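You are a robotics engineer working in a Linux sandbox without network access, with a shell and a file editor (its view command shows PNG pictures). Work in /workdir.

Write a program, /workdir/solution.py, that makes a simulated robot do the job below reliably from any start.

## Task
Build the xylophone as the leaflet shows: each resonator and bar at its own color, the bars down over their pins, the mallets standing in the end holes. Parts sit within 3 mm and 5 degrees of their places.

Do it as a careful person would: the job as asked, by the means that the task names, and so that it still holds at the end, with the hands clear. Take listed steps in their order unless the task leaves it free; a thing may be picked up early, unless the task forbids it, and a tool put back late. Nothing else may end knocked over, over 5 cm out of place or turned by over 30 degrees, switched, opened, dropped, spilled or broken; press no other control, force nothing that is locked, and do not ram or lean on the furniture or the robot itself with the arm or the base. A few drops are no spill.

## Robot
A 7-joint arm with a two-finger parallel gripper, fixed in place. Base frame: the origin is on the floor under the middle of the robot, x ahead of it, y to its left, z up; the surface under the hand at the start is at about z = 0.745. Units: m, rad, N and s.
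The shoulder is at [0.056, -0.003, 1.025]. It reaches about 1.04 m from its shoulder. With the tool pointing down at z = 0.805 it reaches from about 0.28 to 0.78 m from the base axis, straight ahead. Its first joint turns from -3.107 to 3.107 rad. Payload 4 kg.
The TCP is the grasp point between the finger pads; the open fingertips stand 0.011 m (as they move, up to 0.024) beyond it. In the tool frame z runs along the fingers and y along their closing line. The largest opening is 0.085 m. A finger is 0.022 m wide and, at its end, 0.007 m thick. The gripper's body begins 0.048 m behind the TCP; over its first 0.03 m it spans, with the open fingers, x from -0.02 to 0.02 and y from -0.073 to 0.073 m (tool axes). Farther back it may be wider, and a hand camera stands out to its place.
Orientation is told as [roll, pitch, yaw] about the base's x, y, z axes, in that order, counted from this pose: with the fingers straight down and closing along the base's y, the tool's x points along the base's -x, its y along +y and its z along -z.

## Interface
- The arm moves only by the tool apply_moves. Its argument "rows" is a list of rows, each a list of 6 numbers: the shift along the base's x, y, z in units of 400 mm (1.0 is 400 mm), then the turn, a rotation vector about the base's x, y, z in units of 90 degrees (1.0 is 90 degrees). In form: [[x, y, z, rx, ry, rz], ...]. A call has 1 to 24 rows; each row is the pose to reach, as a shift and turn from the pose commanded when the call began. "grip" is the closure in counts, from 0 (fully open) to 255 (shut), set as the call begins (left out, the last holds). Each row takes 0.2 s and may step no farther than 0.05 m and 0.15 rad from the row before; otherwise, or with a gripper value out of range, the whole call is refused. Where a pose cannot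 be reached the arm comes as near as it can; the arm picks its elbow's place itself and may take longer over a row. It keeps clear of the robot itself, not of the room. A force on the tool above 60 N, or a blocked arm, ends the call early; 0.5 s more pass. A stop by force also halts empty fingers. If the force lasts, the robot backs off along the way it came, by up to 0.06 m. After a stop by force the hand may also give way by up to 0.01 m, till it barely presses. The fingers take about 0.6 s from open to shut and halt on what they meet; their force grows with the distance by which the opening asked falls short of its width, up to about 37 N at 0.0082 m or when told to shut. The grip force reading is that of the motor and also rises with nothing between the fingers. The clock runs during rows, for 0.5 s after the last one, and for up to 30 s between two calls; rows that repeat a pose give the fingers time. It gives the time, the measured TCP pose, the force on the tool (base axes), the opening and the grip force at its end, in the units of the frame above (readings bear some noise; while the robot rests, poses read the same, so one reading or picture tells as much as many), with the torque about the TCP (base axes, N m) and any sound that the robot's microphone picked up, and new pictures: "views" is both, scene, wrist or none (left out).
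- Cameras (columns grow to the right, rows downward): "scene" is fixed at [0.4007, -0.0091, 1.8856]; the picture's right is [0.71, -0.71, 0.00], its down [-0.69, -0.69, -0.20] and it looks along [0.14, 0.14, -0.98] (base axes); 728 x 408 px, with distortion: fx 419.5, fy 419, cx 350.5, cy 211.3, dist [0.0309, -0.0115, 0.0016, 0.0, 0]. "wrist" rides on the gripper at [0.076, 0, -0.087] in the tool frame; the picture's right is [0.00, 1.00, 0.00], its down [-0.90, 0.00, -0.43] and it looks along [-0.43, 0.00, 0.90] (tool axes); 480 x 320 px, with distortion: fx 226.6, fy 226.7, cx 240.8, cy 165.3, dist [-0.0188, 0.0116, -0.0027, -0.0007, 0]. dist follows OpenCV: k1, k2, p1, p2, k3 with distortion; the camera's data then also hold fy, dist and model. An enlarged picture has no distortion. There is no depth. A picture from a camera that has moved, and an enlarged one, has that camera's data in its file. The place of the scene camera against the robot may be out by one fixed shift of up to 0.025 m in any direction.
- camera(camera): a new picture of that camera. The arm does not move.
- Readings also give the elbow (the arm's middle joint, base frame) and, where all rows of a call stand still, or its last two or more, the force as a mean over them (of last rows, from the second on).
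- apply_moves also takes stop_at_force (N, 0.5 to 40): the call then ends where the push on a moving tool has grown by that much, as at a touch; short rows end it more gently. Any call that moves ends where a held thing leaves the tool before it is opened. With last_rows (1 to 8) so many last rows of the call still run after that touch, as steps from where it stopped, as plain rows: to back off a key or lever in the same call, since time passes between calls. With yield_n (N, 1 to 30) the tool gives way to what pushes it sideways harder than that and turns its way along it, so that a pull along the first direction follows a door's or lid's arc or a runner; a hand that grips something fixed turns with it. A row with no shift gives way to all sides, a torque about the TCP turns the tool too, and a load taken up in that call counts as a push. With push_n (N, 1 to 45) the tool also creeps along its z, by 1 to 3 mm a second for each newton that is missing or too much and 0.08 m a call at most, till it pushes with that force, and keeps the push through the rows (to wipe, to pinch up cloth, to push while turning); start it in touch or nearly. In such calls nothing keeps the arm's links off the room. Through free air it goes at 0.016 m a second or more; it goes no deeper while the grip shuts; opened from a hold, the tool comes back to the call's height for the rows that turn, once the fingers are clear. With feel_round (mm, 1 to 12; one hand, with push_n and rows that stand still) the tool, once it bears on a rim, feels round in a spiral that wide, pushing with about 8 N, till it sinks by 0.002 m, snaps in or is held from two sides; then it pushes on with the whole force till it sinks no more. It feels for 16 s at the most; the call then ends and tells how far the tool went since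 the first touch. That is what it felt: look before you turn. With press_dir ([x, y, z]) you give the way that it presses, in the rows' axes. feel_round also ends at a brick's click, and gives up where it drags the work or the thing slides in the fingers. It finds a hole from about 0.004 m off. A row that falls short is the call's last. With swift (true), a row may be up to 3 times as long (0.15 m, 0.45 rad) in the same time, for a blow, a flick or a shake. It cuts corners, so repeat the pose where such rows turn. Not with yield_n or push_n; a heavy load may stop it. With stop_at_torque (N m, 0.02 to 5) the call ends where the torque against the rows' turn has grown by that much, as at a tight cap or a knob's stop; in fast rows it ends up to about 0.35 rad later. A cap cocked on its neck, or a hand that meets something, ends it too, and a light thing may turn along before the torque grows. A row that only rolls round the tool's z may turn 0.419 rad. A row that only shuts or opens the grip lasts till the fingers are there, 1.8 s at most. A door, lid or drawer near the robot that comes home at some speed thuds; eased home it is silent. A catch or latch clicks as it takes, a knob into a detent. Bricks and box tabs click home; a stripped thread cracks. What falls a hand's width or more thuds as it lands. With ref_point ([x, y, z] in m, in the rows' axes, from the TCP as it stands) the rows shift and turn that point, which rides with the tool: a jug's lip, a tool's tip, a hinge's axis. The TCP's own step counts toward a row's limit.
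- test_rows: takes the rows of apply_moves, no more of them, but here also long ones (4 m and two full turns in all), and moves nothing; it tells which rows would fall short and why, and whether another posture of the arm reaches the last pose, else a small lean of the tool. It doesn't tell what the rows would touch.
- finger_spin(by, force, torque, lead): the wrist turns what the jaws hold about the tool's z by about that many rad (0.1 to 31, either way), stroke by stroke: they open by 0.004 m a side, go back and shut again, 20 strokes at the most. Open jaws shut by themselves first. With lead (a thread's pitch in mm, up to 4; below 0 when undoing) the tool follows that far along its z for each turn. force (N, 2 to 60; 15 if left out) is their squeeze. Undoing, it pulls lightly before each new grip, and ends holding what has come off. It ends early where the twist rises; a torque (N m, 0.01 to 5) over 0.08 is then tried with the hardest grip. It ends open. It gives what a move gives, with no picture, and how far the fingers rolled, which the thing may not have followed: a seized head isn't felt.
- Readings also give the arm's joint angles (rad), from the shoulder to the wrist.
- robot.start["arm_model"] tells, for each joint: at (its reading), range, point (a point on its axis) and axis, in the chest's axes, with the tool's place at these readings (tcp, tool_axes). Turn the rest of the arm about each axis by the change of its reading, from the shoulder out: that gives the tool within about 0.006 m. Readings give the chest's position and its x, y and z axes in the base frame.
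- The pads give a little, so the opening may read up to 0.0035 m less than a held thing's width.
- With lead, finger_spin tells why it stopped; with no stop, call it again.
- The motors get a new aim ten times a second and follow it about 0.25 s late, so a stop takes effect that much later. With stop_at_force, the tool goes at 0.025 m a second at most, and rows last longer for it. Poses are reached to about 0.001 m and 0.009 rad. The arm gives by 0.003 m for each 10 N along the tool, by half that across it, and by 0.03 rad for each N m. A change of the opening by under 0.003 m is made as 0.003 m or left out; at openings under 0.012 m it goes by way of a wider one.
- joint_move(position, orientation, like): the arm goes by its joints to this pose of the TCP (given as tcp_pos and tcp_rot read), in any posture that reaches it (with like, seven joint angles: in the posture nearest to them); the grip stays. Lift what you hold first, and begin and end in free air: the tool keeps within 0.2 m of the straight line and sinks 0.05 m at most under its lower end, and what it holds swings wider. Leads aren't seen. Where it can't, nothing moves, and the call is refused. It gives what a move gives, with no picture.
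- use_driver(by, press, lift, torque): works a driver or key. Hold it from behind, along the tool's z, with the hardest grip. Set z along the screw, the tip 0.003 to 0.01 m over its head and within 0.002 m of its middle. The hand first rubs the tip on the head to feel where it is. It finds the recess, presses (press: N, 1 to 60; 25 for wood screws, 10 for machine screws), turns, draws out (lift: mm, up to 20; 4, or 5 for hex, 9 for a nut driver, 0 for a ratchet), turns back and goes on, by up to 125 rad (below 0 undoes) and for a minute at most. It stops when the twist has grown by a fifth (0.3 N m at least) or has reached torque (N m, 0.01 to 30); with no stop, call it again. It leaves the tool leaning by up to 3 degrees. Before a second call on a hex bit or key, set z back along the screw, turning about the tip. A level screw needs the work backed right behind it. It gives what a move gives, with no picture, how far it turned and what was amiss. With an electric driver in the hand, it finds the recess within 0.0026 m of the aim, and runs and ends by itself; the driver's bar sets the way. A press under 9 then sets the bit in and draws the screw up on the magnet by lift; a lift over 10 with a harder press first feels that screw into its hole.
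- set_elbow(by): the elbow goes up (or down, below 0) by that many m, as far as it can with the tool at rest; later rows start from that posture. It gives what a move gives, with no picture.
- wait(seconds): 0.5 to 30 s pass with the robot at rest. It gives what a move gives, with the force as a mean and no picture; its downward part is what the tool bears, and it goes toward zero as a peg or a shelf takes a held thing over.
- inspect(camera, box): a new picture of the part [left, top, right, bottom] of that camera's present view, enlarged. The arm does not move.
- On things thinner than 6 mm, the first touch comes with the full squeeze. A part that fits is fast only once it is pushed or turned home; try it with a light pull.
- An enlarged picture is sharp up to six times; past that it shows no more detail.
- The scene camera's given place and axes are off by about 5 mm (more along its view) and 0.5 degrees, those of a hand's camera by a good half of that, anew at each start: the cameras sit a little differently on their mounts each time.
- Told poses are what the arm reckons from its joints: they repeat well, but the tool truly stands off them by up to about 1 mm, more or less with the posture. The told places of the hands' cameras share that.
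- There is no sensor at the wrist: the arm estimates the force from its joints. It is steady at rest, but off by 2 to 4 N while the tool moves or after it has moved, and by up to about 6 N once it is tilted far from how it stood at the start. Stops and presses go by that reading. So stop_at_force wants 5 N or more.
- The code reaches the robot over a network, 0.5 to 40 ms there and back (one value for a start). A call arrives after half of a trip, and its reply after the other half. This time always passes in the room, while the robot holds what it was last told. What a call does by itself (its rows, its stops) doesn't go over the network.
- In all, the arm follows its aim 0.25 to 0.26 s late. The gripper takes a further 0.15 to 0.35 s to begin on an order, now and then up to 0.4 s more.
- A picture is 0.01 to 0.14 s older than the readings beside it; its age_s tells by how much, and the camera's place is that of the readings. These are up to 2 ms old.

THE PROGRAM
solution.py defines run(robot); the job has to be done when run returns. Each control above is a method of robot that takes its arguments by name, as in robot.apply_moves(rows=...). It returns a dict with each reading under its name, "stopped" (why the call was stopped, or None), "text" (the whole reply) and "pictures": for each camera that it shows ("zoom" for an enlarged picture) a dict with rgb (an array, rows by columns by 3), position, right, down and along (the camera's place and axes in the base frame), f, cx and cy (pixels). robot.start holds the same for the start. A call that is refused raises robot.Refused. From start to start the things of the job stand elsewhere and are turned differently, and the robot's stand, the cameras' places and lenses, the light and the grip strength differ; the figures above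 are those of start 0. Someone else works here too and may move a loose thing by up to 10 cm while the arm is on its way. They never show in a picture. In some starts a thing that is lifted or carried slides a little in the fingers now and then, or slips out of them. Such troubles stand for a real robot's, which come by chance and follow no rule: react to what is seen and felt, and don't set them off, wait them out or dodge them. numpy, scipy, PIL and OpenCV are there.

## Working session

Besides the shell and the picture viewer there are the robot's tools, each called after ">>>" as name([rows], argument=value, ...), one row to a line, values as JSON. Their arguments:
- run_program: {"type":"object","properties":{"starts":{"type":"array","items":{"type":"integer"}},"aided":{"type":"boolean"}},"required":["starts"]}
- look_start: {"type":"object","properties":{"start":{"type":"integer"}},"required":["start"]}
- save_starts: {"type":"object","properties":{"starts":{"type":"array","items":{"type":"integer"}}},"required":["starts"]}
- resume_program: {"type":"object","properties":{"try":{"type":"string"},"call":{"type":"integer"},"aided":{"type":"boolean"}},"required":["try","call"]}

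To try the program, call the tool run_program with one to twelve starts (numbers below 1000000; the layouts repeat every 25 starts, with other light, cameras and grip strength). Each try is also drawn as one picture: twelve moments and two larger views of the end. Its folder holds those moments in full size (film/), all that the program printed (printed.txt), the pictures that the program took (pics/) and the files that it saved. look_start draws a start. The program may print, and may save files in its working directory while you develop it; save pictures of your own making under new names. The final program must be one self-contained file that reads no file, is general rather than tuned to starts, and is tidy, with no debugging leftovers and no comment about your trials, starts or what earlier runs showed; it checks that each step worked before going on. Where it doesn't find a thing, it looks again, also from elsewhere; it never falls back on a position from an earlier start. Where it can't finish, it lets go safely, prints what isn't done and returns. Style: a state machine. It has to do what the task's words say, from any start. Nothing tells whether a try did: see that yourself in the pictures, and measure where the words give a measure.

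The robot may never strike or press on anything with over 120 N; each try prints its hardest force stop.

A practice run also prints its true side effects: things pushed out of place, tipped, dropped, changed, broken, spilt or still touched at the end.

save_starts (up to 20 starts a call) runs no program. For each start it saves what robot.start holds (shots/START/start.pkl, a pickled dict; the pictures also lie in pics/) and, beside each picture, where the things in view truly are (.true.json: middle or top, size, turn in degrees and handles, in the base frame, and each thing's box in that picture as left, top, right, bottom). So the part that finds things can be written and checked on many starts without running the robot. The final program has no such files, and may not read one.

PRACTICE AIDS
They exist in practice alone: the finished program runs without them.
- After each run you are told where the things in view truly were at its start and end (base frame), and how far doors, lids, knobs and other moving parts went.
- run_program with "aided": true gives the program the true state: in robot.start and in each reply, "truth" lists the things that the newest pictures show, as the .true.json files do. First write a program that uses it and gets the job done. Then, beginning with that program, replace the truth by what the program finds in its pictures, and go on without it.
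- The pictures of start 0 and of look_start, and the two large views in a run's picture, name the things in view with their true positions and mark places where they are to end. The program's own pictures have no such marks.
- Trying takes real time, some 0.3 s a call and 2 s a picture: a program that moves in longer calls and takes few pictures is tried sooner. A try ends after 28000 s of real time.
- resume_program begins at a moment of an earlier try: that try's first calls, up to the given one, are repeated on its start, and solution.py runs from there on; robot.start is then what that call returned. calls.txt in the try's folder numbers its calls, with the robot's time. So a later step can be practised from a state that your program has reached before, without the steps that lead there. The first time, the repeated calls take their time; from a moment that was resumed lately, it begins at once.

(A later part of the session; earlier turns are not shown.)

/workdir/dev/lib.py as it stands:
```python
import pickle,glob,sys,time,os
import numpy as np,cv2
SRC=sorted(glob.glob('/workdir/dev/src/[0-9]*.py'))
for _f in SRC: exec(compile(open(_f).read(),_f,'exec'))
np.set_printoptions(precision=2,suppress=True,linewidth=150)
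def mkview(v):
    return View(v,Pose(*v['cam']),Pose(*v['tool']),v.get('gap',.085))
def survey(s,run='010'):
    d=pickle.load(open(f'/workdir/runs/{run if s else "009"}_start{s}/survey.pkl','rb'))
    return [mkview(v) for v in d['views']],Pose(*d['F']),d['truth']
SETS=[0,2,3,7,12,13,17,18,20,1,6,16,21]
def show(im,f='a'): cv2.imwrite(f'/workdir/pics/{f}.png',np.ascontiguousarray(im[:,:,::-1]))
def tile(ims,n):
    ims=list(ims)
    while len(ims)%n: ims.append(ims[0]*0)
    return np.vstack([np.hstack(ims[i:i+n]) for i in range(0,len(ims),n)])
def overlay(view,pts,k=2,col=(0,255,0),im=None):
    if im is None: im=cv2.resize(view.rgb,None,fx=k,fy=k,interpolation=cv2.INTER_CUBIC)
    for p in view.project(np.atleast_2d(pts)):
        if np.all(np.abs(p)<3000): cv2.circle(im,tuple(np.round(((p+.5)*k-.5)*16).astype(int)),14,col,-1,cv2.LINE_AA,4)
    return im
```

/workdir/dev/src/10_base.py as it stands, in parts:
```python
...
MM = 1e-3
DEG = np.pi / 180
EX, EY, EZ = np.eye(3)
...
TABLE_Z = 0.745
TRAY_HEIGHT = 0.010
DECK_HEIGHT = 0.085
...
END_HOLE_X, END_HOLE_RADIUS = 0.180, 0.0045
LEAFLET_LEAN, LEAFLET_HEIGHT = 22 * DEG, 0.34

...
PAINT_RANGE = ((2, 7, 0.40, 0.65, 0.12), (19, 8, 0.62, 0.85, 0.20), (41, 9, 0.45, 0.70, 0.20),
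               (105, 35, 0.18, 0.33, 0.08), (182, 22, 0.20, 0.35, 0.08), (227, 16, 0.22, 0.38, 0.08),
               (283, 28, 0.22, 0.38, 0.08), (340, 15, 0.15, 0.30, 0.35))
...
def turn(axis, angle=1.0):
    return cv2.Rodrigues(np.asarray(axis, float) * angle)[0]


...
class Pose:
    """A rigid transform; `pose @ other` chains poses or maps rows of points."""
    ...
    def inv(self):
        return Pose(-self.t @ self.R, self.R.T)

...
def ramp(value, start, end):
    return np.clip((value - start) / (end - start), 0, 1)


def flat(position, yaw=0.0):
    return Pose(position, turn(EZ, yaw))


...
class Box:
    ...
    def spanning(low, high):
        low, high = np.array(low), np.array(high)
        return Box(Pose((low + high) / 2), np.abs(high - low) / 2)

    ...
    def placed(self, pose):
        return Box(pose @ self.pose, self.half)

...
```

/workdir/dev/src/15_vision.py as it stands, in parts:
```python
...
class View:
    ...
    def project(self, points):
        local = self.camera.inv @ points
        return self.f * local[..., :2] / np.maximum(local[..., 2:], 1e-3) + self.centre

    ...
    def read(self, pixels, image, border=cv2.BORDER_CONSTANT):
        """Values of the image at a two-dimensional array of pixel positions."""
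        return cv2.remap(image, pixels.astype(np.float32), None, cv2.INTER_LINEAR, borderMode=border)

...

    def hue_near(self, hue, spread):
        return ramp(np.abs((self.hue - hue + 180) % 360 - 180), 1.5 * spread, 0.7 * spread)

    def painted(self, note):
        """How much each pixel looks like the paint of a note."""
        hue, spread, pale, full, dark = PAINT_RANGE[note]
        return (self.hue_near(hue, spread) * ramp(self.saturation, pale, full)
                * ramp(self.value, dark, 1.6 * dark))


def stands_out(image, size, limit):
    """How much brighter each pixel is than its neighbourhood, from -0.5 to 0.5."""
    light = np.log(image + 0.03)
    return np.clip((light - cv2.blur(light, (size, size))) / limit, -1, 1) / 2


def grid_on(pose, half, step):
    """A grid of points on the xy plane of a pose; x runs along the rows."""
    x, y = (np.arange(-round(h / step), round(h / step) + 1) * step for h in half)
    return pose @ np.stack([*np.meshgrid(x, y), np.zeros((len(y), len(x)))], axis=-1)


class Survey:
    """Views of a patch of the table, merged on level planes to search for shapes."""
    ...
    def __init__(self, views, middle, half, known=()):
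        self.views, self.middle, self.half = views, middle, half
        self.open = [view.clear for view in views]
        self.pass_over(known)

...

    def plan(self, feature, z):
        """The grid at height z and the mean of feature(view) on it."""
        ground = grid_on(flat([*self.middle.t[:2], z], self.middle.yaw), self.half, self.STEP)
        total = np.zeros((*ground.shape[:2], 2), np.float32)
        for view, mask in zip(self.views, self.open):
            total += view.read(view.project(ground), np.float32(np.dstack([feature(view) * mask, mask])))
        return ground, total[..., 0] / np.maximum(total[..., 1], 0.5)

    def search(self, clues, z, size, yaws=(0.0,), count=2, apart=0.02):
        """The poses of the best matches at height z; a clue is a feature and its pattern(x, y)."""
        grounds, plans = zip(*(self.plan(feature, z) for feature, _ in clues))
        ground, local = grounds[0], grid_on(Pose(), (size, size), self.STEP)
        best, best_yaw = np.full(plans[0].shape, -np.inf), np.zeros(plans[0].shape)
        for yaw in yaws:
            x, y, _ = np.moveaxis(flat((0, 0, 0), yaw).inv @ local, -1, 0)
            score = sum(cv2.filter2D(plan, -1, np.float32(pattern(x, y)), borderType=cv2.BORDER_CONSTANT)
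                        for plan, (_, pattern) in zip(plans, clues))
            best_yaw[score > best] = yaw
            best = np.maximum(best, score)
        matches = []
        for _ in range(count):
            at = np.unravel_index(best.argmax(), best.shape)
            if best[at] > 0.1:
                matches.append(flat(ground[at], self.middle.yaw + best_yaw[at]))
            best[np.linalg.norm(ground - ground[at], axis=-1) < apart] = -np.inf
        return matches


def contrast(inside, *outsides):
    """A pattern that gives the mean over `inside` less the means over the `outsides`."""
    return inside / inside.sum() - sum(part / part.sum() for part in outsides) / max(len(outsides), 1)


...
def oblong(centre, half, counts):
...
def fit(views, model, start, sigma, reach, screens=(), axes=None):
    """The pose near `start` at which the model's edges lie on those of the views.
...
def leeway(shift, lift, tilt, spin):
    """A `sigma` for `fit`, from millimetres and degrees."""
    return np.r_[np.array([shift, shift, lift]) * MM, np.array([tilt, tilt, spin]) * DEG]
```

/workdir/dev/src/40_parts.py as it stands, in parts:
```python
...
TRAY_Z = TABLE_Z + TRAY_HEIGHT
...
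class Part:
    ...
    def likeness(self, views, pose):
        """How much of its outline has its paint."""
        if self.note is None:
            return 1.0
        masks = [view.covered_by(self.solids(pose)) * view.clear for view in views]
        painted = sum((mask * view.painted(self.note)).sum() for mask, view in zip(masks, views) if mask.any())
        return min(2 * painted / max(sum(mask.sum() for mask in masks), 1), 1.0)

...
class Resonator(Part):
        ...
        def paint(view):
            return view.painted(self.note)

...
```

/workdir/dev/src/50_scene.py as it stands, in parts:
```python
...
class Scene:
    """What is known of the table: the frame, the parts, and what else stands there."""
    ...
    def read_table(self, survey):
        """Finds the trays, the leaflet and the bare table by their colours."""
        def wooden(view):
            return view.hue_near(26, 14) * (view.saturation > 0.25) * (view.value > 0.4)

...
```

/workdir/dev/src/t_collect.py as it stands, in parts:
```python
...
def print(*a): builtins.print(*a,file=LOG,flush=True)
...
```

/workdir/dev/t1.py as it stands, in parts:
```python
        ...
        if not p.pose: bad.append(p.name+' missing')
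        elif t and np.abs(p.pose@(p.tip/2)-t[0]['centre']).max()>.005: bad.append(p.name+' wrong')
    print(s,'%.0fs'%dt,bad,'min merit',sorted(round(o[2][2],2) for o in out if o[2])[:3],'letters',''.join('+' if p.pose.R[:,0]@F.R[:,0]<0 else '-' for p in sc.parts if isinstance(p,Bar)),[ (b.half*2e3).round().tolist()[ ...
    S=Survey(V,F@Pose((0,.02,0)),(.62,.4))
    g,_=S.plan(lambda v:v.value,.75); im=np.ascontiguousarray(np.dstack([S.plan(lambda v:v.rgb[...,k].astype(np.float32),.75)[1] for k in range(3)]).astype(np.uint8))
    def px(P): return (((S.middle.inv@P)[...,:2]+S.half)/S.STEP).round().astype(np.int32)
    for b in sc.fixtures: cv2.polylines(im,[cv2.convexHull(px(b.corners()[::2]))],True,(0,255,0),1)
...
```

View /workdir/pics/a.png

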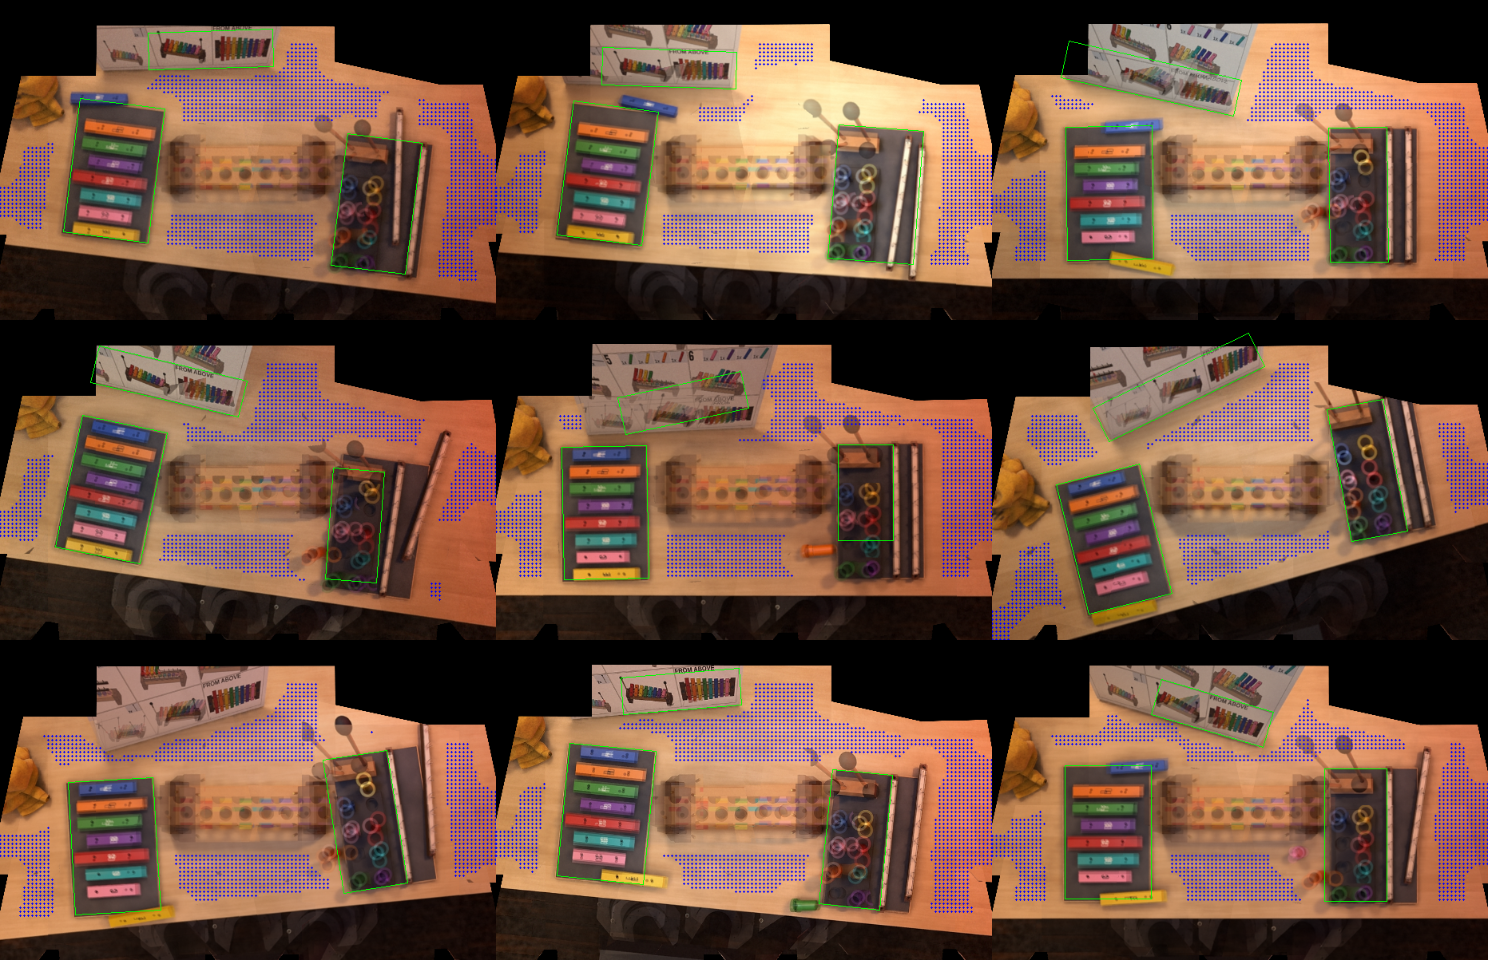

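```bash
cd /workdir/dev; python3 - <<'E'
s=open('src/15_vision.py').read()
a=s.index('    def plan(self'); b=s.index('    def search(self')
s=s[:a]+'''    def plan(self, feature, z):
        """The mean of feature(view) on the grid at height z."""
        ground = self.ground(z)
        corners = np.array([(0, 0), (-1, 0), (-1, -1), (0, -1)]) % ground.shape[1::-1]
        total = np.zeros((*ground.shape[:2], 2), np.float32)
        for view, mask in zip(self.views, self.open):
            local = view.camera.inv @ ground[corners[:, 1], corners[:, 0]]
            pixels = view.f * local[:, :2] / local[:, 2:] + view.centre
            warp = cv2.getPerspectiveTransform(np.float32(pixels), np.float32(corners))
            total += cv2.warpPerspective(np.float32(np.dstack([feature(view) * mask, mask])), warp,
                                         ground.shape[1::-1])
        return total[..., 0] / np.maximum(total[..., 1], 0.5)

    def ground(self, z):
        return self.grid + z * EZ

'''+s[b:]
s=s.replace('''        self.views, self.middle, self.half = views, middle, half
''','''        self.views, self.yaw = views, middle.yaw
        self.grid = grid_on(flat([*middle.t[:2], 0], self.yaw), half, self.STEP)
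''').replace('''        grounds, plans = zip(*(self.plan(feature, z) for feature, _ in clues))
        ground, local = grounds[0], grid_on(Pose(), (size, size), self.STEP)
''','''        plans = [self.plan(feature, z) for feature, _ in clues]
        ground, local = self.ground(z), grid_on(Pose(), (size, size), self.STEP)
''').replace("self.middle.yaw + best_yaw","self.yaw + best_yaw")
s=s.replace('''    def hue_near(self, hue, spread):
        return ramp(np.abs((self.hue - hue + 180) % 360 - 180), 1.5 * spread, 0.7 * spread)

    def painted(self, note):
        """How much each pixel looks like the paint of a note."""
        hue, spread, pale, full, dark = PAINT_RANGE[note]
        return (self.hue_near(hue, spread) * ramp(self.saturation, pale, full)
                * ramp(self.value, dark, 1.6 * dark))
''','''    def hue_near(self, hue, spread):
        return ramp(np.abs(np.abs(np.abs(self.hue - hue) - 180) - 180), 1.5 * spread, 0.7 * spread)

    @cached_property
    def paints(self):
        """For each note, how much each pixel looks like its paint."""
        return [self.hue_near(hue, spread) * ramp(self.saturation, pale, full) * ramp(self.value, dark, 1.6 * dark)
                for hue, spread, pale, full, dark in PAINT_RANGE]

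    @cached_property
    def wooden(self):
        return (self.hue_near(28, 16) > 0.5) & (np.abs(self.saturation - 0.46) < 0.26) & (self.value > 0.4)

    def grey(self, darkest, lightest):
        """How grey each pixel is beside the table's wood, within shares of the wood's brightness."""
        wood = self.wooden if self.wooden.any() else ~self.wooden
        light = self.value / np.median(self.value[wood])
        return (ramp(self.saturation / np.median(self.saturation[wood]), 0.85, 0.6)
                * (light > darkest) * (light < lightest))
''')
open('src/15_vision.py','w').write(s)
s=open('src/40_parts.py').read()
s=s.replace("view.painted(self.note)","view.paints[self.note]")
open('src/40_parts.py','w').write(s)
s=open('src/50_scene.py').read()
s=s[:s.index('        def wooden(view):')]+'''        def leaflet(x, y):
            foot = np.abs(x) < LEAFLET_HALF
            return contrast(foot & (np.abs(y - 0.03) < 0.03), foot & (np.abs(y + 0.015) < 0.012),
                            (np.abs(np.abs(x) - LEAFLET_HALF - 0.02) < 0.012) & (np.abs(y - 0.01) < 0.02))

        def tray(x, y):
            out = np.maximum(np.abs(x) - TRAY_HALF[0], np.abs(y) - TRAY_HALF[1])
            return contrast(np.abs(out + 0.008) < 0.008, np.abs(out - 0.008) < 0.006)

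        lining = oblong(0 * EZ, TRAY_HALF, (30, 20))
        trays = [fit(survey.views, lambda eye: lining, pose, leeway(5, 0, 0, 2), 4 * MM).pose
                 for pose in survey.search([(lambda view: view.grey(0.17, 0.55), tray)], TRAY_Z, 0.22,
                                           np.arange(0, 180, 2) * DEG, apart=0.2)]
        self.fixtures = [Box(pose, np.r_[np.add(TRAY_HALF, 3 * MM), 0.5 * MM]) for pose in trays]
        for foot in survey.search([(lambda view: view.grey(0.5, 1.0), leaflet)], TABLE_Z, 0.26,
                                  np.arange(-50, 51, 2) * DEG, count=1):
            sheet = Box.spanning((-LEAFLET_HALF - 0.02, 0, -0.02), (LEAFLET_HALF + 0.02, 0.1, LEAFLET_HEIGHT))
            self.fixtures.append(sheet.placed(foot @ Pose(R=turn(EX, -LEAFLET_LEAN))))
        bare = np.uint8(survey.plan(lambda view: view.wooden, TABLE_Z) > 0.45)
        room = cv2.distanceTransform(bare, cv2.DIST_L2, 5) * survey.STEP
        self.bare = np.dstack([survey.grid[..., :2], room])[::5, ::5].reshape(-1, 3)
'''
open('src/50_scene.py','w').write(s)
s=open('src/10_base.py').read()
s=s.replace("LEAFLET_LEAN, LEAFLET_HEIGHT = 22 * DEG, 0.34","LEAFLET_HALF, LEAFLET_HEIGHT, LEAFLET_LEAN = 0.21, 0.34, 22 * DEG").replace("TRAY_HEIGHT = 0.010","TRAY_HALF, TRAY_HEIGHT = (0.165, 0.105), 0.010")
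open('src/10_base.py','w').write(s)
s=open('t1.py').read()
s=s.replace("g,_=S.plan(lambda v:v.value,.75); ","").replace(".75)[1] for",".75) for").replace("(S.middle.inv@P)[...,:2]+S.half","((F@Pose((0,.02,0))).inv@P)[...,:2]+(.62,.4)").replace("bad.append(p.name+' wrong')","bad.append((p.name,(p.pose@(p.tip/2)-t[0]['centre'])*1e3,p.pose.tilt))").replace(",[ (b.half*2e3).round().tolist()[:2] for b in sc.fixtures]","").replace("round(o[2][2],2)","round(float(o[2][2]),2)")
open('t1.py','w').write(s)
E
python3 t1.py
python3 - <<'E'
import sys; sys.path.insert(0,'/workdir/dev')
from lib import *
import geo
# leaflet lean from two views of start 12 via plane sweep
for s in (12,3,17):
    V,F,T=survey(s); sc=Scene(); sc.frame=F
    S=Survey(V,F@Pose((0,.02,0)),(.62,.4)); sc.read_table(S)
    b=sc.fixtures[-1]; foot=b.pose@Pose((0,-.05,-.15))@Pose(R=turn(EX,LEAFLET_LEAN))
    best=[]
    for lean in range(10,50,2):
        for dy in np.arange(-.012,.0121,.002):
          for dyaw in (-2,-1,0,1,2):
            G=grid_on(foot@flat((0,dy,0),dyaw*DEG)@Pose(R=turn(EX,(90-lean)*DEG))@Pose((0,.06,0)),(.2,.06),.002)
            a,c=[v.read(v.project(G),v.value) for v in (V[1],V[7])]; m=(a>0)&(c>0)
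            a=a-cv2.blur(a,(9,9));c=c-cv2.blur(c,(9,9)); m=cv2.erode(m.astype(np.uint8),np.ones((11,11)))>0
            if m.sum()>500: best.append((round(np.corrcoef(a[m],c[m])[0,1],2),lean,round(dy,3),dyaw))
    print(s,sorted(best)[-2:])
E
```

```text
0 21s [] min merit [0.44, 0.6, 0.64] letters +++++-++
2 21s [] min merit [0.41, 0.48, 0.56] letters +++++-++
3 21s [] min merit [0.49, 0.52, 0.59] letters ++++++++
7 21s [] min merit [0.45, 0.47, 0.61] letters ++++++++
12 20s [] min merit [0.43, 0.52, 0.57] letters ++++++++
13 20s ['mallet missing', 'mallet missing'] min merit [0.31, 0.31, 0.36] letters ++++++++
17 20s [] min merit [0.44, 0.64, 0.73] letters ++++++++
18 20s [('yellow resonator', array([ 81.85, 835.31, -27.8 ]), np.float64(1.5499443745186883))] min merit [0.45, 0.49, 0.58] letters ++++++++
20 19s [] min merit [0.59, 0.59, 0.61] letters ++-+++++
12 [(np.float64(0.95), 32, np.float64(-0.006), 1), (np.float64(0.97), 30, np.float64(-0.004), 1)]
3 [(np.float64(0.32), 46, np.float64(-0.012), 1), (np.float64(0.33), 40, np.float64(-0.012), 1)]
17 [(np.float64(0.01), 14, np.float64(-0.012), 0), (np.float64(0.01), 14, np.float64(-0.01), 1)]
```

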